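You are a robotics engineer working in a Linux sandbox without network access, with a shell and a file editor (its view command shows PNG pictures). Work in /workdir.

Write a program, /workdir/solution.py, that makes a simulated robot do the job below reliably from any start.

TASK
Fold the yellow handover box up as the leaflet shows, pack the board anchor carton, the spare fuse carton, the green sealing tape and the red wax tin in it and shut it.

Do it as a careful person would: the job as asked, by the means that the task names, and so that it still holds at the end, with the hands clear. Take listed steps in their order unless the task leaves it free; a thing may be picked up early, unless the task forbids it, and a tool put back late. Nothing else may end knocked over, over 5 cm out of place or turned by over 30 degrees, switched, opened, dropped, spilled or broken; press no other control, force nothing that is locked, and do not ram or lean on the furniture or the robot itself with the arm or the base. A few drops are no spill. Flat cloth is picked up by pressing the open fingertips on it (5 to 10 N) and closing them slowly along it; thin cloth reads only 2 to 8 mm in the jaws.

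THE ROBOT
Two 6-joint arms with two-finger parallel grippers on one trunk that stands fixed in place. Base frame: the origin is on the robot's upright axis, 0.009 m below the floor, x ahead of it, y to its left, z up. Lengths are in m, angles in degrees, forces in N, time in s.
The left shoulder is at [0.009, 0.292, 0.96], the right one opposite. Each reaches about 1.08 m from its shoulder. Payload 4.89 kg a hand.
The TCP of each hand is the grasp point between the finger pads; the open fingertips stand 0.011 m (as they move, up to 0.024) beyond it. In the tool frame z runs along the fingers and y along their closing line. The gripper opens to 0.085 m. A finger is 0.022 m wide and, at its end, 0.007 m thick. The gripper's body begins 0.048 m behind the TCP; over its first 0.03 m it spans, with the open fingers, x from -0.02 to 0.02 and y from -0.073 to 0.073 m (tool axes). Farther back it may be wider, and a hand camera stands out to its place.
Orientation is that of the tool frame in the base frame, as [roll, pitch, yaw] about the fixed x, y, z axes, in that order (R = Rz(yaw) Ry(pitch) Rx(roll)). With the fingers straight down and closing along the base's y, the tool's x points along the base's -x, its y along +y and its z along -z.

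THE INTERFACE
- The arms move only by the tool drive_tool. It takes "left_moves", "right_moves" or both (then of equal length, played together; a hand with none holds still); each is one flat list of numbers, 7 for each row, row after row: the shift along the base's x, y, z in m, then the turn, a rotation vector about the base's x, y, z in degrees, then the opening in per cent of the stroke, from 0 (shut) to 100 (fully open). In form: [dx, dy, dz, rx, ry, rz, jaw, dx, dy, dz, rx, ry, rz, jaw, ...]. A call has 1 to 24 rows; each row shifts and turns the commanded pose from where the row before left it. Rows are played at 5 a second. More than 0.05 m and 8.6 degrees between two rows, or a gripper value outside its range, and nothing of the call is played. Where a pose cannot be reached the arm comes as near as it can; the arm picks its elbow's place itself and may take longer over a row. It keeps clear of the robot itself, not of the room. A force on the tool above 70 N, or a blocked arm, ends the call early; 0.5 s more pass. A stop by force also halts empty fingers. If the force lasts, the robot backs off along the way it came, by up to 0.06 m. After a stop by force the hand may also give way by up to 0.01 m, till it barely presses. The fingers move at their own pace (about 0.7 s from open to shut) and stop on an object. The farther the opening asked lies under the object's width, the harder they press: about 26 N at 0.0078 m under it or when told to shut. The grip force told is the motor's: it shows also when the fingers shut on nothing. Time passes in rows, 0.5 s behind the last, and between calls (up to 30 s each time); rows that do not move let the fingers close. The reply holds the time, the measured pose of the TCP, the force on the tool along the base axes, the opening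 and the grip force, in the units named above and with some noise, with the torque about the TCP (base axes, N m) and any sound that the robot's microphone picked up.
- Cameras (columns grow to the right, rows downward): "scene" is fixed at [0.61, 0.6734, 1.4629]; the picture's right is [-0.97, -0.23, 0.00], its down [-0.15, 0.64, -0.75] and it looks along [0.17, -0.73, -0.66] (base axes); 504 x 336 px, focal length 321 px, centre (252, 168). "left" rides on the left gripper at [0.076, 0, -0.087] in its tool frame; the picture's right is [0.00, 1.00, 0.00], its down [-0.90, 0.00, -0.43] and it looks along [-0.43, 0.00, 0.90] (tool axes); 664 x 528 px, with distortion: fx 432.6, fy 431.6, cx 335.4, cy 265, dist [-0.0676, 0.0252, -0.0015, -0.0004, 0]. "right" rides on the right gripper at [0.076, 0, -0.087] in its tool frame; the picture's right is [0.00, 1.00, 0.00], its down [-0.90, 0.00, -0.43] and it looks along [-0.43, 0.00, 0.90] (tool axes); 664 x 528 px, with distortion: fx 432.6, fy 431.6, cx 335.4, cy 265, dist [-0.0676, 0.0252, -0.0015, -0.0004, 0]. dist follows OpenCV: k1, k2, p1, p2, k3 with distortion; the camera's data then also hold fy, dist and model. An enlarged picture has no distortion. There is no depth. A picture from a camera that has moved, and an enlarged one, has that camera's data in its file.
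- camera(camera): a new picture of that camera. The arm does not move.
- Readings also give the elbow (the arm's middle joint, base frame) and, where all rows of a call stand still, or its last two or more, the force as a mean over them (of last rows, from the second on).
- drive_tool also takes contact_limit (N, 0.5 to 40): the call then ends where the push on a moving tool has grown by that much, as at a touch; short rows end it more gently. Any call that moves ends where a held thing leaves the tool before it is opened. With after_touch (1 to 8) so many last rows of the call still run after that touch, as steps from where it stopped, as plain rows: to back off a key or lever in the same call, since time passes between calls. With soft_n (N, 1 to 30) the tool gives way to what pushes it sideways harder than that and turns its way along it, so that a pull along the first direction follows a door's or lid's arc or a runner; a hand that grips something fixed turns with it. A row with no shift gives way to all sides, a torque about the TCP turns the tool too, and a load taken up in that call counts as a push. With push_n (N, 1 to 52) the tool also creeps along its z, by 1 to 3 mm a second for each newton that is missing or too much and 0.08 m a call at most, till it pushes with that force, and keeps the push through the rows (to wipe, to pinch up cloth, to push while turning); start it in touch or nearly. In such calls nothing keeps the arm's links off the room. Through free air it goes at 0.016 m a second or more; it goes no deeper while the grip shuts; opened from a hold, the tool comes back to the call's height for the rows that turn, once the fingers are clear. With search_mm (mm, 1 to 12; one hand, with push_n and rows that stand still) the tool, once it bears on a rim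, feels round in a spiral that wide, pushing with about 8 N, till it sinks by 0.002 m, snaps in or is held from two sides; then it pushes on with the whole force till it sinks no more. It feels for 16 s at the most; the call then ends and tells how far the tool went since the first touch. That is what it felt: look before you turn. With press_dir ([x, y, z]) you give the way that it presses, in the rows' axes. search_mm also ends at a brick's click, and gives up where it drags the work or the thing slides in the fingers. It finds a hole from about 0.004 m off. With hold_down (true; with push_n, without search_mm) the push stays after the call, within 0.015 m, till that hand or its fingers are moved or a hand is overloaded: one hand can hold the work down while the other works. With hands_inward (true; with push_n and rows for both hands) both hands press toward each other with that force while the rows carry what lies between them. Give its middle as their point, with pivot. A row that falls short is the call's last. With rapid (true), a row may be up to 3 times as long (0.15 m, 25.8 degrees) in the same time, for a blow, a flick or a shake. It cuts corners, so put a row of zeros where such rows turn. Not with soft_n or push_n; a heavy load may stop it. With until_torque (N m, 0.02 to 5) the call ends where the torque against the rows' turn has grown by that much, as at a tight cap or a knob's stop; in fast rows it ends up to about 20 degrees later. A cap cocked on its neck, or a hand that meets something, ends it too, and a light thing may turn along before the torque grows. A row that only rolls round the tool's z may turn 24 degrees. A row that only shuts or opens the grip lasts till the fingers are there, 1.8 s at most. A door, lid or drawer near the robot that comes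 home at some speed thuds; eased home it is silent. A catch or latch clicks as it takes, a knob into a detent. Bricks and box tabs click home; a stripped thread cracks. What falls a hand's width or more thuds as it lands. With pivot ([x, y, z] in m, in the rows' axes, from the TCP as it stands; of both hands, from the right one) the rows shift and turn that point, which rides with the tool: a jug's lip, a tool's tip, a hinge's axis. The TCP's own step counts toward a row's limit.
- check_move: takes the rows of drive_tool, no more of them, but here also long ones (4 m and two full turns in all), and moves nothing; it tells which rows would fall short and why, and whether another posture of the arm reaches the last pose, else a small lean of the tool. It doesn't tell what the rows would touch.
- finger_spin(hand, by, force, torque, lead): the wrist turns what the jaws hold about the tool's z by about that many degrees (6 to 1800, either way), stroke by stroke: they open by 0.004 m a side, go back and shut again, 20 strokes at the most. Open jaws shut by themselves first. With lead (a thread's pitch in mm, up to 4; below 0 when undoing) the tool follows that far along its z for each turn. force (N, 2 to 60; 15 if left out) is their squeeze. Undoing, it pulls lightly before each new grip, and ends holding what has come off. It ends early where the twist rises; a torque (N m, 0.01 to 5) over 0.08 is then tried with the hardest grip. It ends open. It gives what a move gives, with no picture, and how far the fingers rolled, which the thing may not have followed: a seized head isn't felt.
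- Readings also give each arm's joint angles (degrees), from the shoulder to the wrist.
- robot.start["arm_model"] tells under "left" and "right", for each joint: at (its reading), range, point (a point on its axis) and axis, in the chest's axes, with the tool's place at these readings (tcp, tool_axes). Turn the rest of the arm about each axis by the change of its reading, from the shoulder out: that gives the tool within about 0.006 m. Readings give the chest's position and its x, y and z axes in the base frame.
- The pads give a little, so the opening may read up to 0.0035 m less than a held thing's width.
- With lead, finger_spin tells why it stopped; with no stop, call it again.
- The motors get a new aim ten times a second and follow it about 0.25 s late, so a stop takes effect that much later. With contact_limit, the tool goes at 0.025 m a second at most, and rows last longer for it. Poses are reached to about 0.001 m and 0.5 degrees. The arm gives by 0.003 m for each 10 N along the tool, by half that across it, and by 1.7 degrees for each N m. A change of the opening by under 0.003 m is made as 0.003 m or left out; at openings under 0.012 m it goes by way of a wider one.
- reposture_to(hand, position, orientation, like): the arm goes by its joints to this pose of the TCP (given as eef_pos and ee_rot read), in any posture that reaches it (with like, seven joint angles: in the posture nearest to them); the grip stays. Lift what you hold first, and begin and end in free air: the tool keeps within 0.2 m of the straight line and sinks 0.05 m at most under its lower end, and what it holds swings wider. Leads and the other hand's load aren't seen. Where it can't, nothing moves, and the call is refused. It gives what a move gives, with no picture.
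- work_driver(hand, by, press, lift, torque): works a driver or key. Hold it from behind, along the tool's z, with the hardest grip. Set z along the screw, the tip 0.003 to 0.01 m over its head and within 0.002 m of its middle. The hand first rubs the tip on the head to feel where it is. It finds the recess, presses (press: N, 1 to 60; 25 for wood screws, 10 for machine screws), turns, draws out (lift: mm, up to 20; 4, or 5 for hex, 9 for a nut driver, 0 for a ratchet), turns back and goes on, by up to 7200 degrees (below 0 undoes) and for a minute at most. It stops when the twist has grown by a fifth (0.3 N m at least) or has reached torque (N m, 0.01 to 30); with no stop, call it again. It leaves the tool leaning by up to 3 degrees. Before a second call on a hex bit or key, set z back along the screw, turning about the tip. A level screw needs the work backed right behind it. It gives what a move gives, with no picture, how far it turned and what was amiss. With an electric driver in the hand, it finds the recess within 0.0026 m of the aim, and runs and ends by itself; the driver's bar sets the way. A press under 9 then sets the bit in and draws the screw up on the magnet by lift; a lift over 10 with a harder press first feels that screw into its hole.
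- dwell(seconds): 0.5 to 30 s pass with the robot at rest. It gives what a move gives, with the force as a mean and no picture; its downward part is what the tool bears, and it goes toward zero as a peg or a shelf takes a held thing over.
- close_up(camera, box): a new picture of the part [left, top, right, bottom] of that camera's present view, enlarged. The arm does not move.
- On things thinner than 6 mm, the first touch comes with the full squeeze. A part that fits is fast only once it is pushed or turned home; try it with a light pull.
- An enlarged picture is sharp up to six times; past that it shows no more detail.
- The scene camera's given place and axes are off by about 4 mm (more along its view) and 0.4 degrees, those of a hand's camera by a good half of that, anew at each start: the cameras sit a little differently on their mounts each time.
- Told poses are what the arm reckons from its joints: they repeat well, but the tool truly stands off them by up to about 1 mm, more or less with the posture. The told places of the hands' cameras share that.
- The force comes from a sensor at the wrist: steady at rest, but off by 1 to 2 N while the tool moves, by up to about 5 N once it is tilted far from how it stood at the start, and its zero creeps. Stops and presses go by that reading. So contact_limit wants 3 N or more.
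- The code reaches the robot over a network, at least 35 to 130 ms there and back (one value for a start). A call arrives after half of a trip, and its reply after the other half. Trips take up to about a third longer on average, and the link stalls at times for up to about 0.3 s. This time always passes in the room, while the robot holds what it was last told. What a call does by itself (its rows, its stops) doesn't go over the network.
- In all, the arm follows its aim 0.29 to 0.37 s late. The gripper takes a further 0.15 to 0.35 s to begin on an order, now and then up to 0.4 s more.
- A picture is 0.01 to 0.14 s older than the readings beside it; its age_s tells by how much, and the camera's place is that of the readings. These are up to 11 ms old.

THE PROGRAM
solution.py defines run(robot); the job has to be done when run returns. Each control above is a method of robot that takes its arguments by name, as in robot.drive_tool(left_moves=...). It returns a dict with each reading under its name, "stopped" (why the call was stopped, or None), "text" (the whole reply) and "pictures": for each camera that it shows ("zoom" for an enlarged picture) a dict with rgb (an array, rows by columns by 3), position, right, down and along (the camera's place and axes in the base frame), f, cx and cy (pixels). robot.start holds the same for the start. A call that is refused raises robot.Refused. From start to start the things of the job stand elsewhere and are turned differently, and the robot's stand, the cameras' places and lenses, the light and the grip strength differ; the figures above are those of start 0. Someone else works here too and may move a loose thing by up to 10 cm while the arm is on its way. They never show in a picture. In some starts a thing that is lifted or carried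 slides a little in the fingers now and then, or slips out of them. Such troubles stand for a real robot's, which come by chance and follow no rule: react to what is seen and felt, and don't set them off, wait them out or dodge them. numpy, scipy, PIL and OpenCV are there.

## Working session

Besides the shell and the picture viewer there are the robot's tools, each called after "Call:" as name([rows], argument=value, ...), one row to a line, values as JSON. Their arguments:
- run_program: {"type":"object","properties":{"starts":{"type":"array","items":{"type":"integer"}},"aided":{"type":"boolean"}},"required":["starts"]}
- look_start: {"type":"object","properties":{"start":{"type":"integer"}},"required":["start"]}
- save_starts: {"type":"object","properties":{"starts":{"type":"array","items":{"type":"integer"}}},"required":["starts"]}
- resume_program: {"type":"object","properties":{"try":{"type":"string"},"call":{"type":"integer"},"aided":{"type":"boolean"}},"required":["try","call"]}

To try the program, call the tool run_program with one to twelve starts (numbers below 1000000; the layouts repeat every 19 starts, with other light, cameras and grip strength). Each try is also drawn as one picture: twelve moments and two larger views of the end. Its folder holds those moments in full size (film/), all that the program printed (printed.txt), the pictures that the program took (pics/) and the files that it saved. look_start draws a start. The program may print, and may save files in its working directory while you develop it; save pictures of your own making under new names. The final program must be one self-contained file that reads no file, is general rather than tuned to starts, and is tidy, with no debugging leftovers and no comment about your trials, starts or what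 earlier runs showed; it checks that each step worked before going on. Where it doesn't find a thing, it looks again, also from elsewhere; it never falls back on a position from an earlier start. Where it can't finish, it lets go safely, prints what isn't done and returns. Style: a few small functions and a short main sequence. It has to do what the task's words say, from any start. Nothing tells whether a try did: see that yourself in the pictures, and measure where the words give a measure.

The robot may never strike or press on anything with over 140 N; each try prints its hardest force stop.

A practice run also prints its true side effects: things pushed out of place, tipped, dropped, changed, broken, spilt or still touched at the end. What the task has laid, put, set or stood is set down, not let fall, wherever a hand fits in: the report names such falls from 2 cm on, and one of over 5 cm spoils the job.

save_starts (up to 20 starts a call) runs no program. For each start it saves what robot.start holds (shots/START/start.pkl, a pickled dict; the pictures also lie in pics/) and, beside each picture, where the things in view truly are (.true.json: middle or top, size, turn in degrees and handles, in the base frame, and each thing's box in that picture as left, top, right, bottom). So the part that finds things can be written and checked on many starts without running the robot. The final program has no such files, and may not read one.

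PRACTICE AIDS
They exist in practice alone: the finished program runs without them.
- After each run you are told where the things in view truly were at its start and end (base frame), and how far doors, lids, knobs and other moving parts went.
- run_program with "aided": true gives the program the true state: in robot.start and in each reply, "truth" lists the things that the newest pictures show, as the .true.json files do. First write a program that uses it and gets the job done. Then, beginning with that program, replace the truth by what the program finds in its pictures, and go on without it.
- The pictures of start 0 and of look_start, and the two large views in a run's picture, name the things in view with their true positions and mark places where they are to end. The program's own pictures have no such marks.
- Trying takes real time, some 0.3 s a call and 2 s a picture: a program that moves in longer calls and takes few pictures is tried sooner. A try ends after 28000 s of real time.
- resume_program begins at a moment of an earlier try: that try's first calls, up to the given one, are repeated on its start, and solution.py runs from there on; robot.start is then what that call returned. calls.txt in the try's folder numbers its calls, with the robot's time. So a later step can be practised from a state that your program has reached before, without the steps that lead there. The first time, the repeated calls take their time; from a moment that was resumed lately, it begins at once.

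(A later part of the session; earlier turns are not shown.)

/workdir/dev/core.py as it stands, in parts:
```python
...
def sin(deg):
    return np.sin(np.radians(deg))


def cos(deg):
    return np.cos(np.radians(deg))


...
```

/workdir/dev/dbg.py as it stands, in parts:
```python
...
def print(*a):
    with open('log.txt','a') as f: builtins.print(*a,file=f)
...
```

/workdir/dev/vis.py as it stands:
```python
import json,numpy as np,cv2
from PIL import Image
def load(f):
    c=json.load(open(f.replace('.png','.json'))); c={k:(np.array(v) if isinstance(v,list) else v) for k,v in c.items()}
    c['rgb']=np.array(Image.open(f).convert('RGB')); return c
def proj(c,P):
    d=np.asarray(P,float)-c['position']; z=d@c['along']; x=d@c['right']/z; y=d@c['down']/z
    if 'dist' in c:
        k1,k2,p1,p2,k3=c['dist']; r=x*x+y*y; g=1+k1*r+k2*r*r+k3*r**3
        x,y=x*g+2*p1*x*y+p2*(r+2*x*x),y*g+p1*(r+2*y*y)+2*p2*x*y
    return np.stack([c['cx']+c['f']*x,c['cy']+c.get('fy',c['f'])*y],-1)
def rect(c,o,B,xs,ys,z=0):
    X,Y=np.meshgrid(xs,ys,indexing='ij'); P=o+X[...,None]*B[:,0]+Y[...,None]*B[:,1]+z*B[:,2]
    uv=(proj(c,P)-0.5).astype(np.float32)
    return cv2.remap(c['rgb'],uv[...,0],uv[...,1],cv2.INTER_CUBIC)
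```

View /workdir/runs/034_start7/film.png

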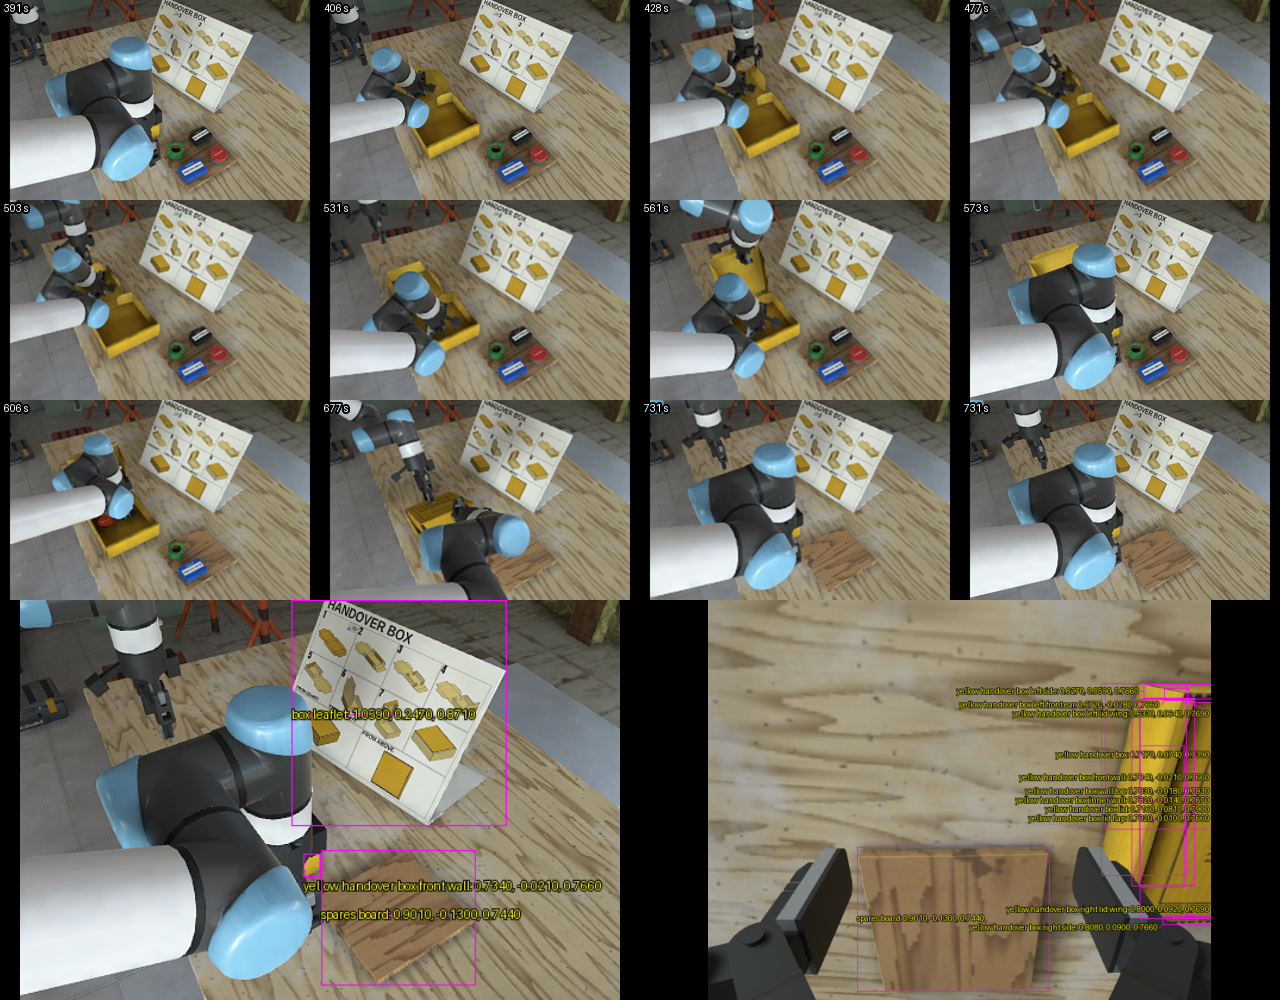

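```bash
cd /workdir && cat dev/x4.py dev/lib.py tmp/top.py; ls shots/0 shots/0/pics; ls runs/034_start7 runs/034_start7/pics; cat mont.py
```

```text
def keep(rig,hand,f=42): rig.move(hand,*[rig.shifted(hand)]*3,push_n=f,press_dir=[0,0,-1],hold_down=True)
lam=15
def tool(tip): return turn(-X,tip)@pointing(-X,-X,lam)
def at(point,tip,gap,back=0,up=0,finger=Y):
    R=turn(-X,tip)
    return pose(point+R@np.array([0,-back,11*sin(lam)-up]),tool(tip),gap,None if finger is None else R@finger)
def both(i,o):
    d=np.subtract(i,o); return at(np.array([0,*i]),-np.degrees(np.arctan2(d[1],d[0])),np.hypot(*d))
H=np.array([0,-HALF_Y,CARD/2])
def inner(w,top,ab,d,behind=0): return swing(swing(swing(H,-Y,53.1,w),-Y,6.7,w+top),-Y,d,ab,behind)
def run(robot):
    rig=begin(robot); h='right'
    let_go(rig,'left'); hold_down(rig,'left',(0,-55),pointing(-X,Y,40)); snap(rig); true_frame(rig)
    pry_up(rig,'right',pointing(-Y,-X,7),H,-Y,np.array([-85,-197,CARD/2]),-X,to=78,press=8)
    rig.move(h,rig.shifted(h,40*Z))
    let_go(rig,'left'); hold_down(rig,'left',(0,60),pointing(-X,Y,40)); keep(rig,'left')
    def grip(w,top,ab,gap,d=28): return at(inner(w,top,ab,d),ab-90,gap,finger=None)
    rig.move(h,at(np.array([0,-200,140]),-20,50,finger=None),grip(36,0,40,50,70)); snap(rig,(0,-110,30),110)
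    rig.move(h,grip(36,0,40,50),step=10); rig.move(h,*[grip(36,0,40,0)]*5)
    for w,t,ab in ((25,5,50),(20,10,70),(20,10,100),(20,10,125),(60,8,125),(100,0,120),(52,0,102)): rig.move(h,grip(w,t,ab,0),step=8)
    rig.move(h,*[grip(52,0,102,30)]*3); rig.move(h,grip(52,0,102,30,80)); snap(rig,(0,-110,30),110)
    checkpoint(rig,'creased')
    rig.move(h,both((-150,130),(-178,90)),both((-130,72),(-158,32)))
    for o in ((-125,33),(-112,39),(-98,43)): rig.move(h,both(np.add(o,(28,44)),o),step=5)
    snap(rig,(0,-110,30),110)
    checkpoint(rig,'over')
    for ab,top,oz in ((160,5,43),(180,10,43),(200,15,38),(220,25,33),(240,35,26),(255,45,20),(270,60,18)):
        if rig.force(h)[2]>35: break
        p=both(inner(90,top,ab,40,1.4)[1:],(-98,oz))
        for k in range(3):
            if rig.move(h,p,p,step=4): break
    p=rig.shifted(h,gap=0); rig.move(h,p,p,p,p)
    snap(rig,(0,-110,30),110)
    checkpoint(rig,'pinched')
    for k in range(4): rig.move(h,rig.shifted(h,-4*Z),step=2)
    p=rig.shifted(h,gap=25); rig.move(h,p,p,p); rig.move(h,rig.shifted(h,100*Z)); stand_by(rig,h); snap(rig,(0,-90,30),110)
    checkpoint(rig,'front')
import numpy as np, pickle, time, cv2
from scipy.spatial.transform import Rotation as Rot

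def unit(v):
    v=np.asarray(v,float); return v/np.linalg.norm(v)
def frame(z,y):
    z=unit(z); y=np.asarray(y,float); y=unit(y-z*(y@z)); return np.column_stack([np.cross(y,z),y,z])
def rot(axis,deg): return Rot.from_rotvec(unit(axis)*np.radians(deg)).as_matrix()
X,Y,Z=np.eye(3)
class Dev:
    def __init__(s,robot):
        s.robot=robot; s.r=robot.start; s.cmd={}; s.jaw={}; s.truth={}
        if 'left_eef_pos' not in s.r: s.r=robot.dwell(seconds=0.5)
        for h in ('left','right'):
            s.cmd[h]=s.pose(h); s.jaw[h]=min(100,max(0,s.r[h+'_opening']/0.085*100))
        s.note(robot.start); s.n=0
    def note(s,r):
        if r.get('truth'): s.fresh={t['name'].replace('yellow handover box','').strip() for t in r['truth']}
        for t in r.get('truth') or []: s.truth[t['name'].replace('yellow handover box','').strip() or 'box']=t
    def pose(s,h): return np.array(s.r[h+'_eef_pos']),Rot.from_euler('xyz',s.r[h+'_ee_rot'],degrees=True).as_matrix()
    def force(s,h): return np.array(s.r[h+'_contact_force'])
    def go(s,step=0.04,turn=8.0,log=False,**kw):
        """kw left/right: list of (p,R,jaw) waypoints"""
        paths={h:kw.pop(h) for h in ('left','right') if h in kw}
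        paths={h:([p] if isinstance(p,tuple) else p) for h,p in paths.items() if p is not None}
        rows={h:[] for h in paths}; cur={h:(s.cmd[h][0],s.cmd[h][1],s.jaw[h]) for h in paths}; ends={h:[] for h in paths}
        for k in range(max(len(p) for p in paths.values())):
            seg={}; n=1
            for h,p in paths.items():
                p1,R1,j1=p[min(k,len(p)-1)]; p0,R0,j0=cur[h]
                p1=p0 if p1 is None else np.asarray(p1,float); R1=R0 if R1 is None else R1; j1=j0 if j1 is None else j1
                rv=Rot.from_matrix(R1@R0.T).as_rotvec(degrees=True)
                n=max(n,int(np.ceil(np.linalg.norm(p1-p0)/step-1e-6)),int(np.ceil(np.linalg.norm(rv)/turn-1e-6)))
                seg[h]=(p0,R0,j0,p1-p0,rv,j1); cur[h]=(p1,R1,j1)
            for h,(p0,R0,j0,d,rv,j1) in seg.items():
                for i in range(1,n+1):
                    j=j0+(j1-j0)*i/n
                    rows[h].append([*(d/n),*(rv/n),float(np.clip(j,0,100))]); ends[h].append((p0+d*i/n,Rot.from_rotvec(rv*i/n,degrees=True).as_matrix()@R0,j))
        N=len(next(iter(rows.values())))
        for a in range(0,N,24):
            args={h+'_moves':[float(v) for r in rows[h][a:a+24] for v in r] for h in rows}
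            s.r=s.robot.drive_tool(**args,**kw); s.n+=1; s.note(s.r)
            extra=[l for l in s.r['text'].split('\n') if not l.startswith(('left_','right_','chest','time_s','left joints','right joints'))]
            if extra: print('  call',s.n,'>>',' | '.join(extra)[:300])
            for h in rows:
                e=ends[h][min(a+24,N)-1]; s.cmd[h]=e[:2]; s.jaw[h]=e[2]
            if s.r['stopped']:
                for h in rows: s.cmd[h]=s.pose(h)
                break
        if log:
            for h in rows: s.show(h)
        return s.r
    def show(s,h,tag=''):
        p,R=s.pose(h); B=getattr(s,'B',(np.zeros(3),np.eye(3))); f=lambda v,n=1:','.join('%.*f'%(n,x) for x in v)
        print(tag,s.n,h[0],'tip',f(B[1].T@(p+0.0243*R[:,2]-B[0])*1000),'err',f(B[1].T@(p-s.cmd[h][0])*1000),'F',f(B[1].T@s.force(h)),'T',f(B[1].T@np.array(s.r[h+'_wrist_torque']),2),'op',round(s.r[h+'_opening']*1000,1),s.ang())
    def ang(s):
        b=s.truth.get('box')
        if not b: return ''
        B=getattr(s,'B',(np.zeros(3),np.eye(3))); q=B[1].T@(np.array(b['centre'])-B[0])*1000
        return '| %.0f,%.0f,%.0f y%d t%d '%(*q,b['yaw'],b['tilt'])+' '.join(''.join(w[0] for w in k.split())+'=%d'%t['now'] for k,t in s.truth.items() if 'now' in t and abs(t['now'])>0.5 and k in s.fresh)
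    def dwell(s,t=0.5):
        s.r=s.robot.dwell(seconds=t); s.n+=1; s.note(s.r); return s.r
    def cam(s,c):
        r=s.robot.camera(camera=c); s.n+=1; s.note(r); return r['pictures'][c]
    def zoom(s,c,box):
        r=s.robot.close_up(camera=c,box=[int(b) for b in box]); s.n+=1; s.note(r); return r['pictures']['zoom']
    def truebox(s):
        b=s.truth['box']; c=np.array(b['centre']); c[2]-=0.0014
        return c,rot(Z,b['yaw'])
    def angles(s,tag=''): print(tag,s.n,s.ang())
CAM_POS=np.array([0.076,0,-0.087]); CAM_ALONG=unit([-0.43,0,0.903])
def cam_pose(eye,target,right):
    """tool pose that puts the camera at eye, looking at target"""
    C=frame(np.asarray(target,float)-eye,right); T=frame(CAM_ALONG,Y); R=C@T.T
    return np.asarray(eye,float)-R@CAM_POS,R
import builtins
def print(*a):
    with open('log.txt','a') as f: builtins.print(*a,file=f)
import sys; sys.path.insert(0,'dev')
from vis import *
ims=[]
for s in range(19):
    c=load(f'shots/{s}/pics/000_scene.png'); T={}
    for k in ('scene','left','right'):
        for t in json.load(open(f'shots/{s}/pics/000_{k}.true.json'))['things']: T[t['name']]=t
    z=T['yellow handover box']['centre'][2]
    xs=np.arange(1.25,0.45,-0.004); ys=np.arange(0.9,-0.6,-0.004)
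    im=rect(c,np.array([0,0,z]),np.eye(3),xs,ys).copy()
    P=lambda x,y:(int((0.9-y)/0.004),int((1.25-x)/0.004))
    for y,col in ((0.42,(0,255,0)),(-0.42,(255,0,0))): cv2.circle(im,P(0.06,y),int(0.925/0.004),col,1)
    cv2.putText(im,str(s),(3,14),0,0.5,(0,255,255),1); ims.append(im)
ims.append(ims[0]*0)
Image.fromarray(np.vstack([np.hstack(ims[i:i+4]) for i in range(0,20,4)])).save('tmp/m.png')
shots/0:
pics
start.pkl

shots/0/pics:
000_left.json
000_left.png
000_left.true.json
000_right.json
000_right.png
000_right.true.json
000_scene.json
000_scene.png
000_scene.true.json
runs/034_start7:
calls.txt
cp_back.pkl
cp_packed.pkl
cp_shut.pkl
cp_upright.pkl
cp_wings.pkl
film
film.png
log.txt
pics
printed.txt
solution.py

runs/034_start7/pics:
265_zoom.json
265_zoom.png
275_scene.json
275_scene.png
276_zoom.json
276_zoom.png
297_zoom.json
297_zoom.png
319_zoom.json
319_zoom.png
352_zoom.json
352_zoom.png
368_zoom.json
368_zoom.png
369_scene.json
369_scene.png
370_right.json
370_right.png
371_zoom.json
371_zoom.png
409_zoom.json
409_zoom.png
418_zoom.json
418_zoom.png
432_zoom.json
432_zoom.png
447_zoom.json
447_zoom.png
450_zoom.json
450_zoom.png
import sys
from PIL import Image, ImageDraw
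def mont(files,out,cols=3,scale=1.0):
    ims=[Image.open(f).convert('RGB') for f in files]
    w=max(i.width for i in ims); h=max(i.height for i in ims)
    w=int(w*scale);h=int(h*scale)
    W=Image.new('RGB',(w*cols,h*((len(ims)+cols-1)//cols)))
    for k,(im,f) in enumerate(zip(ims,files)):
        im=im.resize((int(im.width*scale),int(im.height*scale)),Image.LANCZOS)
        ImageDraw.Draw(im).text((3,3),f.split('/')[-1],fill=(0,255,255))
        W.paste(im,((k%cols)*w,(k//cols)*h))
    W.save(out)
if __name__=='__main__':
    mont(sys.argv[4:],sys.argv[1],int(sys.argv[2]),float(sys.argv[3]))
```

```bash
cd /workdir && python3 mont.py tmp/m.png 4 0.95 $(for i in $(seq 0 18); do echo shots/$i/pics/*scene.png; done)
```

```text
(no output)
```

View /workdir/tmp/m.png

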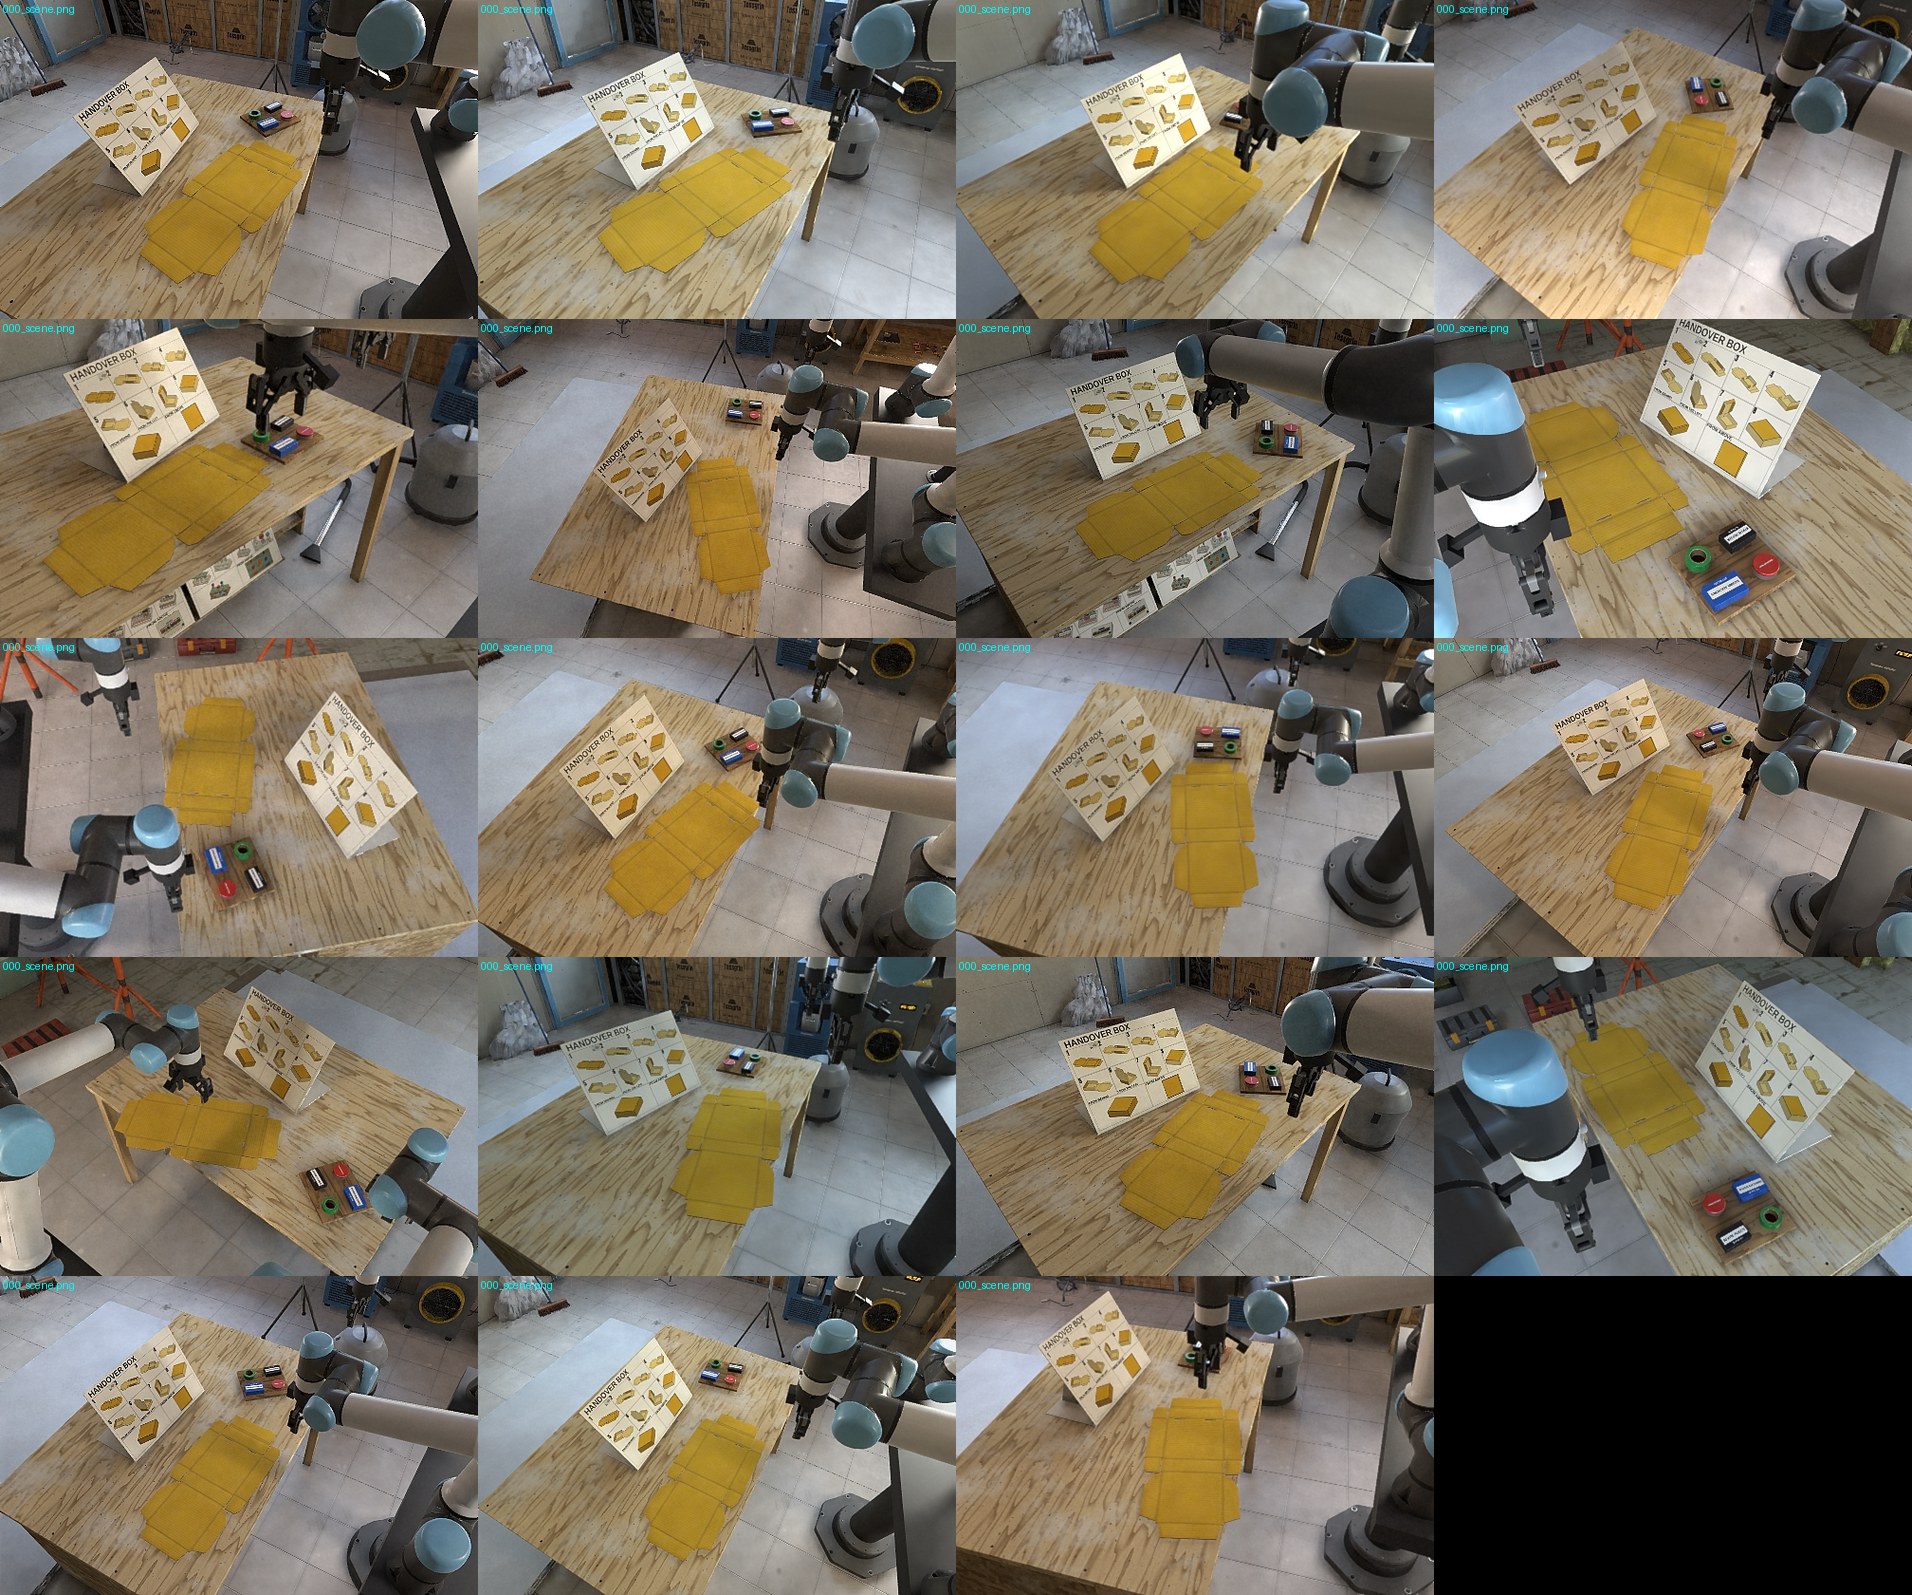

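```bash
cd /workdir && python3 tmp/top.py && python3 - <<'E'
import json,numpy as np
for s in range(19):
    T={}
    for k in ('scene','left','right'):
        for t in json.load(open(f'shots/{s}/pics/000_{k}.true.json'))['things']: T[t['name']]=t
    b=T['yellow handover box']; c=np.array(b['centre'][:2]); a=np.radians(b['yaw']); R=np.array([[np.cos(a),-np.sin(a)],[np.sin(a),np.cos(a)]])
    L=lambda p:(R.T@(np.array(p[:2])-c)*1000).round().astype(int).tolist()
    sb=T.get('spares board'); lf=T['box leaflet']
    print(s,b['centre'],b['yaw'],b['size'][:2],'Lpan',L((.06,.42)),'Rpan',L((.06,-.42)),'board',sb and L(sb['centre']),sb and round(sb['yaw']-b['yaw']),'leaf',L(lf['centre']),round(lf['yaw']-b['yaw']))
print(lf); print([k for k in T if 'handover' not in k])
E
```

```text
Traceback (most recent call last):
  File "<stdin>", line 8, in <module>
KeyError: 'box leaflet'
```

View /workdir/tmp/m.png

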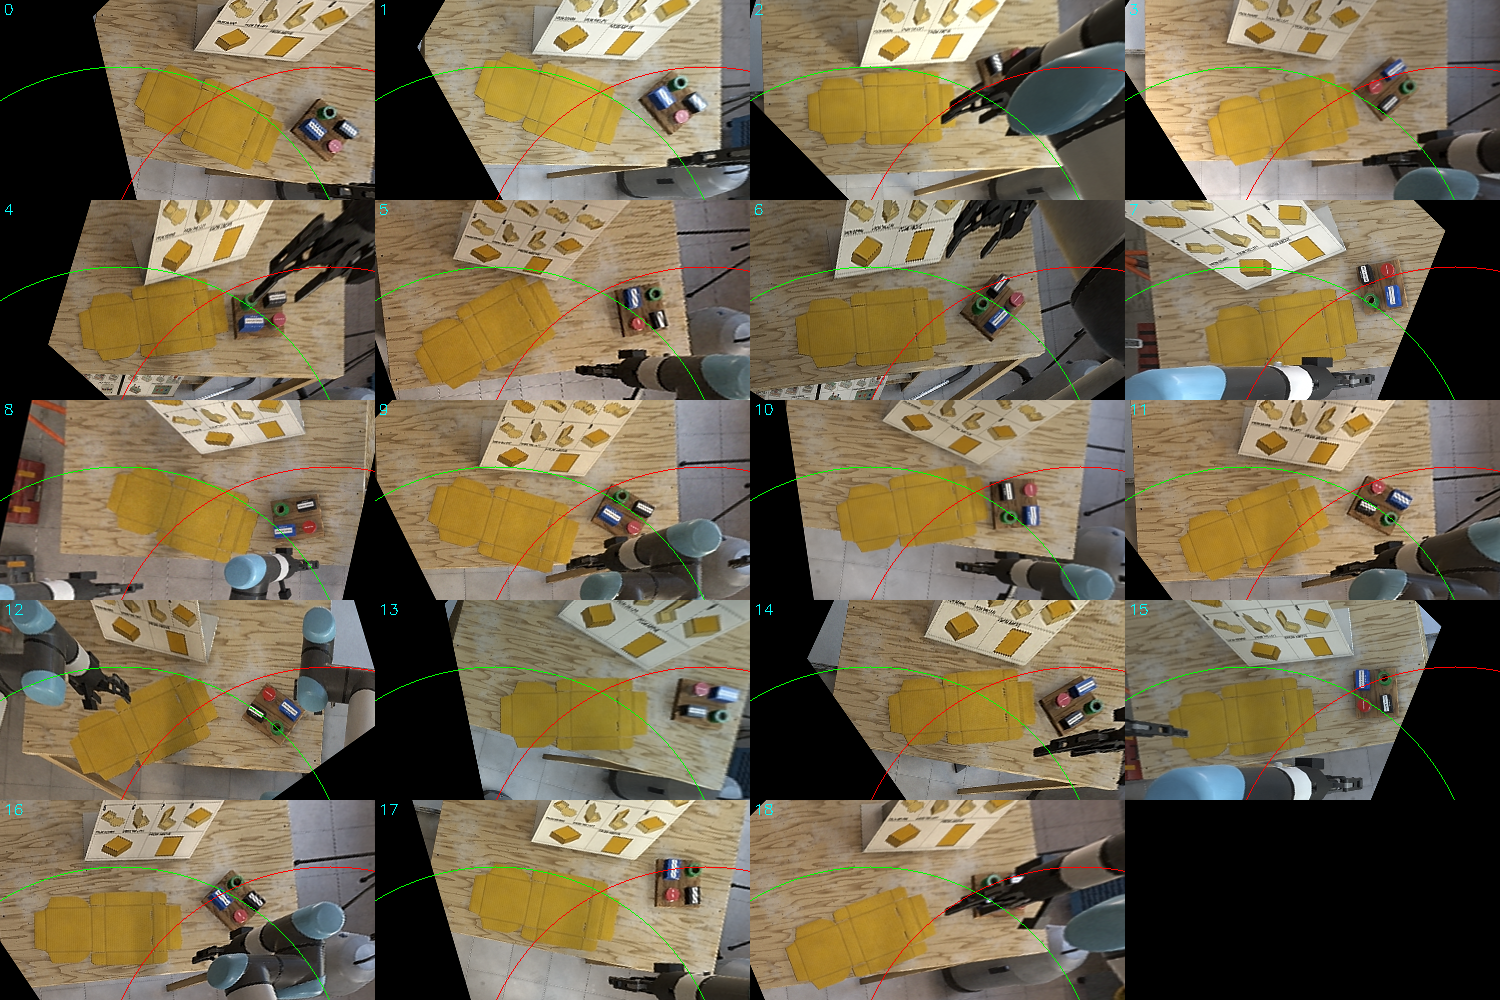

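```bash
cd /workdir && cat > tmp/lay.py <<'E'
import json,numpy as np
def truth(s):
    T={}
    for k in ('scene','left','right'):
        for t in json.load(open(f'/workdir/shots/{s}/pics/000_{k}.true.json'))['things']: T[t['name']]=t
    return T
if __name__=='__main__':
  for s in range(19):
    T=truth(s)
    b=T['yellow handover box']; c=np.array(b['centre'][:2]); a=np.radians(b['yaw']); R=np.array([[np.cos(a),-np.sin(a)],[np.sin(a),np.cos(a)]])
    L=lambda p:(R.T@(np.array(p[:2])-c)*1000).round().astype(int).tolist()
    sb=T.get('spares board'); lf=T.get('box leaflet')
    print(s,b['centre'],b['yaw'],b['size'][:2],'Lpan',L((.06,.42)),'Rpan',L((.06,-.42)),'board',sb and L(sb['centre']),sb and round(sb['yaw']-b['yaw']),'leaf',lf and L(lf['centre']))
  print([k for k in T if 'handover' not in k])
E
python3 tmp/lay.py; python3 - <<'E'
import pickle
d=pickle.load(open('/workdir/shots/7/start.pkl','rb')); print(d.keys()); print(d['arm_model']['left'])
E
grep -n "" runs/026_start7/log.txt | sed -n 1,30p | cut -c1-200
```

```text
0 [0.763, -0.014, 0.755] -22.0 [0.183, 0.193] Lpan [-814, 139] Rpan [-500, -640] board [120, -360] 71 leaf None
1 [0.822, 0.123, 0.743] -19.0 [0.183, 0.193] Lpan [-817, 33] Rpan [-544, -761] board [150, -379] 61 leaf None
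2 [0.821, 0.29, 0.738] 2.0 [0.183, 0.193] Lpan [-756, 156] Rpan [-785, -683] board None None leaf None
3 [0.778, 0.196, 0.75] 13.0 [0.183, 0.193] Lpan [-649, 380] Rpan [-838, -439] board [27, -338] -62 leaf None
4 [0.793, 0.205, 0.751] 9.0 [0.183, 0.193] Lpan [-690, 327] Rpan [-822, -503] board [-45, -329] 86 leaf None
5 [0.765, 0.382, 0.755] 29.0 [0.183, 0.193] Lpan [-598, 375] Rpan [-1005, -360] board [-209, -492] -18 leaf None
6 [0.728, 0.342, 0.755] 6.0 [0.183, 0.193] Lpan [-656, 147] Rpan [-744, -688] board None None leaf None
7 [0.736, 0.188, 0.739] 10.0 [0.183, 0.193] Lpan [-625, 346] Rpan [-771, -481] board None None leaf None
8 [0.783, 0.084, 0.755] -18.0 [0.183, 0.193] Lpan [-791, 96] Rpan [-532, -703] board [117, -364] 117 leaf None
9 [0.735, 0.304, 0.746] -16.0 [0.183, 0.193] Lpan [-681, -75] Rpan [-449, -882] board [164, -360] 76 leaf None
10 [0.832, 0.186, 0.739] 10.0 [0.183, 0.193] Lpan [-720, 365] Rpan [-866, -463] board [-44, -314] -186 leaf None
11 [0.766, 0.308, 0.748] 20.0 [0.183, 0.193] Lpan [-625, 347] Rpan [-912, -443] board [-77, -417] -137 leaf None
12 [0.778, 0.253, 0.75] 24.0 [0.183, 0.193] Lpan [-588, 445] Rpan [-930, -323] board [-169, -413] -150 leaf None
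13 [0.797, 0.029, 0.741] 1.0 [0.183, 0.193] Lpan [-730, 404] Rpan [-745, -436] board [33, -414] -102 leaf None
14 [0.825, -0.033, 0.746] 5.0 [0.183, 0.193] Lpan [-723, 518] Rpan [-796, -319] board [-32, -350] -64 leaf None
15 [0.78, 0.358, 0.752] 8.0 [0.183, 0.193] Lpan [-704, 162] Rpan [-821, -670] board None None leaf None
16 [0.734, 0.382, 0.746] 1.0 [0.183, 0.193] Lpan [-673, 50] Rpan [-688, -790] board [98, -415] 45 leaf None
17 [0.81, 0.142, 0.749] -11.0 [0.183, 0.193] Lpan [-789, 130] Rpan [-629, -695] board None None leaf None
18 [0.713, 0.386, 0.753] 20.0 [0.183, 0.193] Lpan [-602, 255] Rpan [-889, -534] board None None leaf None
['board anchor carton', 'spare fuse carton', 'green sealing tape', 'red wax tin']
dict_keys(['stopped', 'text', 'time_s', 'left_eef_pos', 'left_ee_rot', 'left_contact_force', 'left_wrist_torque', 'left_opening', 'left_grip_force', 'left_joint angles', 'left_elbow', 'right_eef_pos', 'right_ee_rot', 'right_contact_force', 'right_wrist_torque', 'right_opening', 'right_grip_force', 'right_joint angles', 'right_elbow', 'chest position', 'chest axes', 'pictures', 'arm_model'])
{'at': [-7.25, 14.15, 0.0, 92.16, 106.35, 90.02, -7.3], 'range': [[-170.0, 170.0], [-95.0, 112.0], [0.0, 0.0], [2.0, 164.0], [-66.0, 273.0], [-170.0, 170.0], [-175.0, 175.0]], 'point': [[0.06, 0.42, 0.0], [0.0774, 0.2831, 0.0], [0.0774, 0.2831, 0.0], [0.1639, 0.4262, 0.4121], [0.5371, 0.4737, 0.302], [0.5532, 0.3477, 0.302], [0.6525, 0.3603, 0.2021]], 'axis': [[0.0, 0.0, -1.0], [-0.1262, 0.992, 0.0], [0.0, 0.0, 0.0], [-0.1262, 0.992, 0.0], [0.1262, -0.992, 0.0], [0.992, 0.1262, 0.0007], [-0.0007, -0.0004, 1.0]], 'slides': [False, False, False, False, False, False, False], 'tcp': [0.6526, 0.3604, 0.06], 'tool_axes': [[-1.0, 0.0008, -0.0007], [0.0008, 1.0, 0.0004], [0.0007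, 0.0004, -1.0]]}
1:71 snap | -0,-1,1 y0.0 t0 lbe=-43 lfe=-43 ls=94 rbe=-42 rfe=-42 rs=93
2:72 L 114.4,133.7,31.7 g85.2 F 0.7,-0.7,0.8 | -0,-1,1 y0.0 t0  
3:73 L 94.1,133.6,28.6 g3.2 F 3.0,-0.2,0.8 | -0,-1,1 y0.0 t0 rbe=0 rs=83 
4:74 L 67.6,60.8,31.8 g2.8 F -2.3,-7.5,0.9 | -0,-1,1 y0.0 t0 rbe=140 
5:75 wait | -0,-1,1 y0.0 t0 rfe=-41
6:76 L 51.8,99.7,31.1 g24.8 F 0.4,-0.6,0.7 | -0,-1,1 y0.0 t0 rbe=81 rs=86 
7:77 L 51.7,100.0,90.7 g24.8 F 0.2,-0.2,0.5 | -0,-1,1 y0.0 t0  
8:78 snap | -0,-1,1 y0.0 t0 
9:79 L -116.8,133.3,31.7 g85.2 F 0.4,-0.5,0.9 | -0,-1,1 y0.0 t0  
10:80 L -95.8,133.3,28.9 g3.2 F 2.4,-0.7,1.5 | -0,-1,1 y0.0 t0 lbe=-0 ls=83 
11:81 L -72.8,58.2,31.8 g2.8 F 4.0,-4.0,1.0 | -0,-1,1 y0.0 t0 lbe=146 
12:82 wait | -0,-1,1 y0.0 t0 
13:83 L -53.9,98.7,31.0 g24.8 F 0.9,-0.4,0.3 | -1,-1,1 y0.0 t0 lbe=82 ls=88 
14:84 L -54.0,98.5,91.2 g24.8 F -0.1,-0.3,0.0 | -1,-1,1 y0.0 t0  
15:85 snap | -1,-1,1 y0.0 t0 
16:86 L -40.9,230.0,151.7 g85.2 F 0.1,-0.6,0.2 | -1,-1,1 y0.0 t0  
17:87 R -0.7,-50.4,10.8 g0.0 F -1.3,0.1,1.4 | -1,-1,1 y0.0 t0  
18:88 R -0.7,-50.5,118.9 g0.0 F -1.5,-0.1,1.7 | -1,-1,1 y0.0 t0  
19:89 R -20.0,-185.1,15.5 g0.0 F -1.0,0.4,2.1 | -1,-1,1 y0.0 t0  
20:90 R -20.1,-185.3,4.8 g0.0 F -0.6,-0.5,3.0 | -1,-1,1 y0.0 t0  stopped in row 9 (right hand): touch
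21:91 R -20.0,-185.1,4.0 g0.0 F -3.5,-0.6,10.2 | -1,-1,1 y0.0 t0  
22:92 R -20.0,-185.0,3.1 g0.0 F -7.0,-0.8,21.4 | -1,-1,1 y0.0 t0  
23:93 R -20.0,-185.0,3.1 g0.0 F -0.9,-0.5,24.9 | -1,-1,1 y0.0 t0  
24:94 R -20.0,-185.0,3.0 g0.0 F 0.3,1.7,26.5 | -1,-1,1 y0.0 t0  
25:95 snap | -1,-1,1 y0.0 t0 
26:96 L 115.4,-133.2,31.2 g85.2 F 0.7,-0.2,0.5 | -0,-0,1 y0.0 t0  
27:97 L 95.2,-133.2,28.3 g2.8 F 1.1,0.1,0.4 | -0,-0,1 y0.0 t0 rfe=0 rs=84 
28:98 L 69.7,-62.4,31.3 g2.8 F 1.4,-2.8,0.5 | -0,-0,1 y0.0 t0 rfe=140 
29:99 wait | -0,-0,1 y0.0 t0 
30:100 L 53.2,-98.5,29.8 g24.8 F -0.1,-0.4,0.4 | -0,-0,1 y0.0 t0 rfe=81 rs=88 
```

```bash
cd /workdir && ls runs/*/pics/*left.png runs/*/pics/*right.png | grep -v 000_ | head -40; ls runs
```

```text
runs/003_start7/pics/002_left.png
runs/003_start7/pics/008_left.png
runs/003_start7/pics/018_left.png
runs/003_start7/pics/021_left.png
runs/003_start7/pics/024_left.png
runs/003_start7/pics/028_left.png
runs/004_start7/pics/015_right.png
runs/005_start7/pics/005_right.png
runs/005_start7/pics/027_right.png
runs/005_start7/pics/031_right.png
runs/005_start7/pics/034_right.png
runs/005_start7/pics/036_right.png
runs/006_start7/pics/005_right.png
runs/006_start7/pics/034_right.png
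runs/006_start7/pics/038_right.png
runs/006_start7/pics/041_right.png
runs/007_start7/pics/013_right.png
runs/007_start7/pics/035_right.png
runs/007_start7/pics/039_right.png
runs/007_start7/pics/041_right.png
runs/008_start7/pics/110_right.png
runs/008_start7/pics/133_right.png
runs/008_start7/pics/137_right.png
runs/008_start7/pics/139_right.png
runs/009_start7/pics/005_right.png
runs/009_start7/pics/016_right.png
runs/009_start7/pics/021_right.png
runs/009_start7/pics/024_right.png
runs/010_start7/pics/005_right.png
runs/010_start7/pics/029_right.png
runs/010_start7/pics/033_right.png
runs/010_start7/pics/036_right.png
runs/011_start7/pics/005_right.png
runs/011_start7/pics/029_right.png
runs/011_start7/pics/037_right.png
runs/011_start7/pics/044_right.png
runs/011_start7/pics/050_right.png
runs/011_start7/pics/059_right.png
runs/011_start7/pics/067_right.png
runs/011_start7/pics/075_right.png
002_start7
003_start7
004_start7
005_start7
006_start7
007_start7
008_start7
009_start7
010_start7
011_start7
012_start7
013_start7
014_start7
015_start7
016_start7
017_start7
018_start7
019_start7
020_start7
021_start7
022_start7
023_start7
024_start7
025_start7
026_start7
027_start7
028_start7
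029_start7
030_start7
031_start7
032_start7
033_start7
034_start7
```

```bash
cd /workdir && python3 mont.py tmp/m.png 2 0.9 runs/003_start7/pics/002_left.png runs/034_start7/pics/370_right.png runs/034_start7/pics/352_zoom.png runs/034_start7/pics/265_zoom.png
```

```text
(no output)
```

View /workdir/tmp/m.png

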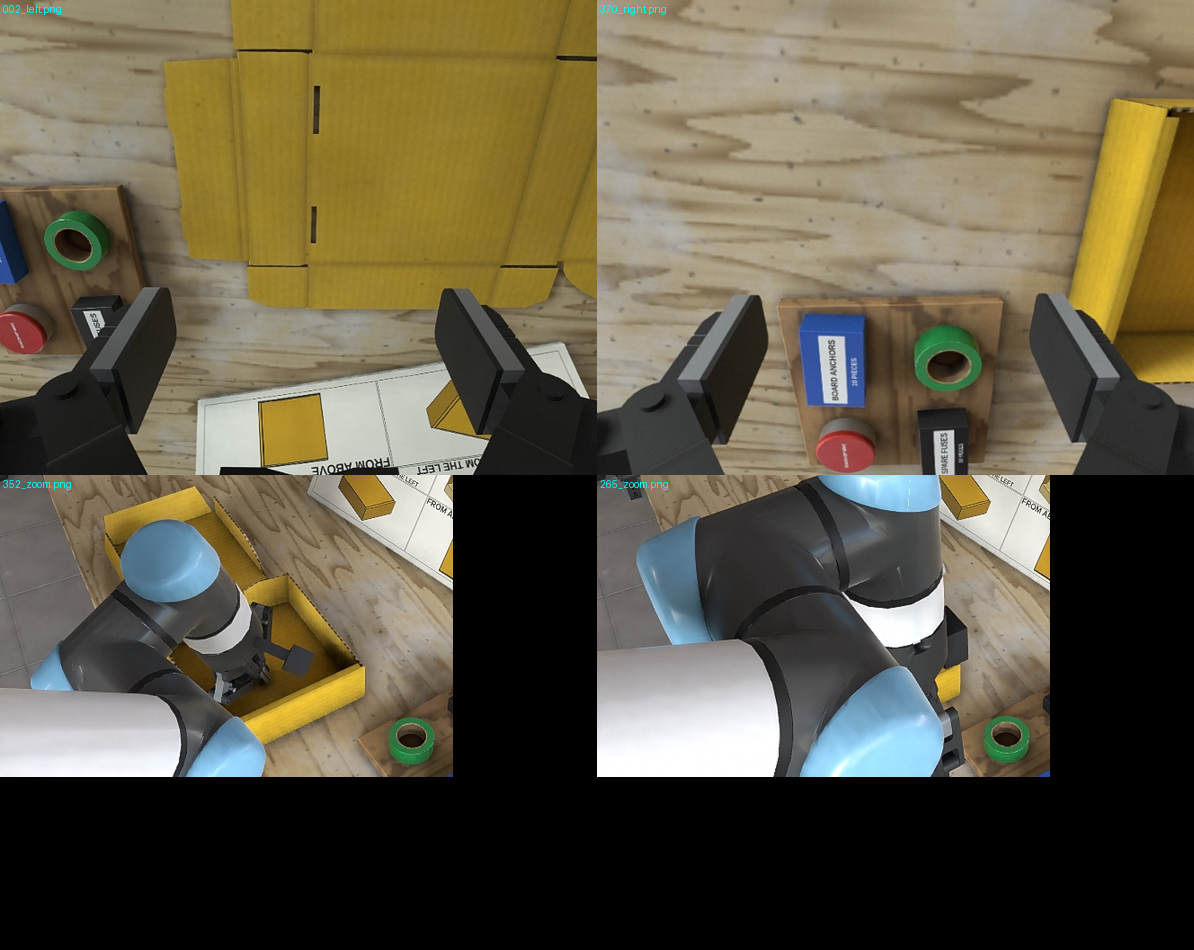

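Call:
save_starts(starts=[19,20,21,22,23,24,25,26,27,28,29,30,31,32,33,34,35,36,37])

```text
shots/19: start.pkl, pics/000_scene.true.json, pics/000_right.true.json, pics/000_left.true.json
shots/20: start.pkl, pics/000_scene.true.json, pics/000_right.true.json, pics/000_left.true.json
shots/21: start.pkl, pics/000_scene.true.json, pics/000_right.true.json, pics/000_left.true.json
shots/22: start.pkl, pics/000_scene.true.json, pics/000_right.true.json, pics/000_left.true.json
shots/23: start.pkl, pics/000_scene.true.json, pics/000_right.true.json, pics/000_left.true.json
shots/24: start.pkl, pics/000_scene.true.json, pics/000_right.true.json, pics/000_left.true.json
shots/25: start.pkl, pics/000_scene.true.json, pics/000_right.true.json, pics/000_left.true.json
shots/26: start.pkl, pics/000_scene.true.json, pics/000_right.true.json, pics/000_left.true.json
shots/27: start.pkl, pics/000_scene.true.json, pics/000_right.true.json, pics/000_left.true.json
shots/28: start.pkl, pics/000_scene.true.json, pics/000_right.true.json, pics/000_left.true.json
shots/29: start.pkl, pics/000_scene.true.json, pics/000_right.true.json, pics/000_left.true.json
shots/30: start.pkl, pics/000_scene.true.json, pics/000_right.true.json, pics/000_left.true.json
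shots/31: start.pkl, pics/000_scene.true.json, pics/000_right.true.json, pics/000_left.true.json
shots/32: start.pkl, pics/000_scene.true.json, pics/000_right.true.json, pics/000_left.true.json
shots/33: start.pkl, pics/000_scene.true.json, pics/000_right.true.json, pics/000_left.true.json
shots/34: start.pkl, pics/000_scene.true.json, pics/000_right.true.json, pics/000_left.true.json
shots/35: start.pkl, pics/000_scene.true.json, pics/000_right.true.json, pics/000_left.true.json
shots/36: start.pkl, pics/000_scene.true.json, pics/000_right.true.json, pics/000_left.true.json
shots/37: start.pkl, pics/000_scene.true.json, pics/000_right.true.json, pics/000_left.true.json
```

```bash
cd /workdir && cat > tmp/col.py <<'E'
import sys; sys.path[:0]=['dev','tmp']
from vis import *; from lay import truth
ims=[]
for s in range(38):
    c=load(f'shots/{s}/pics/000_scene.png'); b=truth(s)['yellow handover box']; a=np.radians(b['yaw']); B=np.array([[np.cos(a),-np.sin(a),0],[np.sin(a),np.cos(a),0],[0,0,1]])
    im=rect(c,np.array(b['centre']),B,np.arange(.2,-.2,-.003),np.arange(.45,-.3,-.003)).astype(float)
    r,g,bl=im.transpose(2,0,1); y=(np.minimum(r,g)-bl)/(np.maximum(r,g)+8)
    ims.append(np.clip(y*300,0,255).astype(np.uint8))
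    print(s,np.percentile(y[40:90,45:205],[2,50]).round(2),np.percentile(y[5:17,20:240],[50,98]).round(2),end='; ')
ims+=[ims[0]*0]*2
Image.fromarray(np.vstack([np.hstack(ims[i:i+5]) for i in range(0,40,5)])).save('tmp/m.png')
E
python3 tmp/col.py
```

```text
0 [0.46 0.51] [0.18 0.28]; 1 [0.48 0.52] [0.14 0.22]; 2 [0.46 0.53] [0.21 0.26]; 3 [0.46 0.5 ] [0.19 0.39]; 4 [0.46 0.5 ] [0.16 0.28]; 5 [0.45 0.5 ] [0.22 0.48]; 6 [0.47 0.51] [0.2  0.52]; 7 [0.45 0.5 ] [0.16 0.22]; 8 [0.44 0.49] [0.16 0.22]; 9 [0.47 0.51] [0.21 0.28]; 10 [0.46 0.51] [0.2  0.26]; 11 [0.46 0.5 ] [0.22 0.51]; 12 [0.46 0.5 ] [0.2  0.28]; 13 [0.5  0.54] [0.17 0.25]; 14 [0.47 0.51] [0.22 0.28]; 15 [0.39 0.51] [0.15 0.21]; 16 [0.45 0.5 ] [0.18 0.27]; 17 [0.49 0.53] [0.21 0.28]; 18 [0.46 0.5 ] [0.2  0.38]; 19 [0.45 0.49] [0.19 0.26]; 20 [0.48 0.52] [0.16 0.25]; 21 [0.47 0.52] [0.2  0.52]; 22 [0.47 0.51] [0.2  0.26]; 23 [0.47 0.51] [0.19 0.41]; 24 [0.47 0.51] [0.17 0.52]; 25 [0.47 0.51] [0.22 0.28]; 26 [0.44 0.48] [0.19 0.25]; 27 [0.45 0.5 ] [0.17 0.23]; 28 [0.47 0.51] [0.18 0.26]; 29 [0.47 0.52] [0.2 0.4]; 30 [0.44 0.5 ] [0.21 0.52]; 31 [0.47 0.51] [0.18 0.29]; 32 [0.44 0.5 ] [0.18 0.25]; 33 [0.46 0.5 ] [0.19 0.25]; 34 [0.46 0.51] [0.2  0.26]; 35 [0.11 0.49] [0.18 0.33]; 36 [0.44 0.48] [0.19 0.25]; 37 [0.47 0.51] [0.2  0.48]; 
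```

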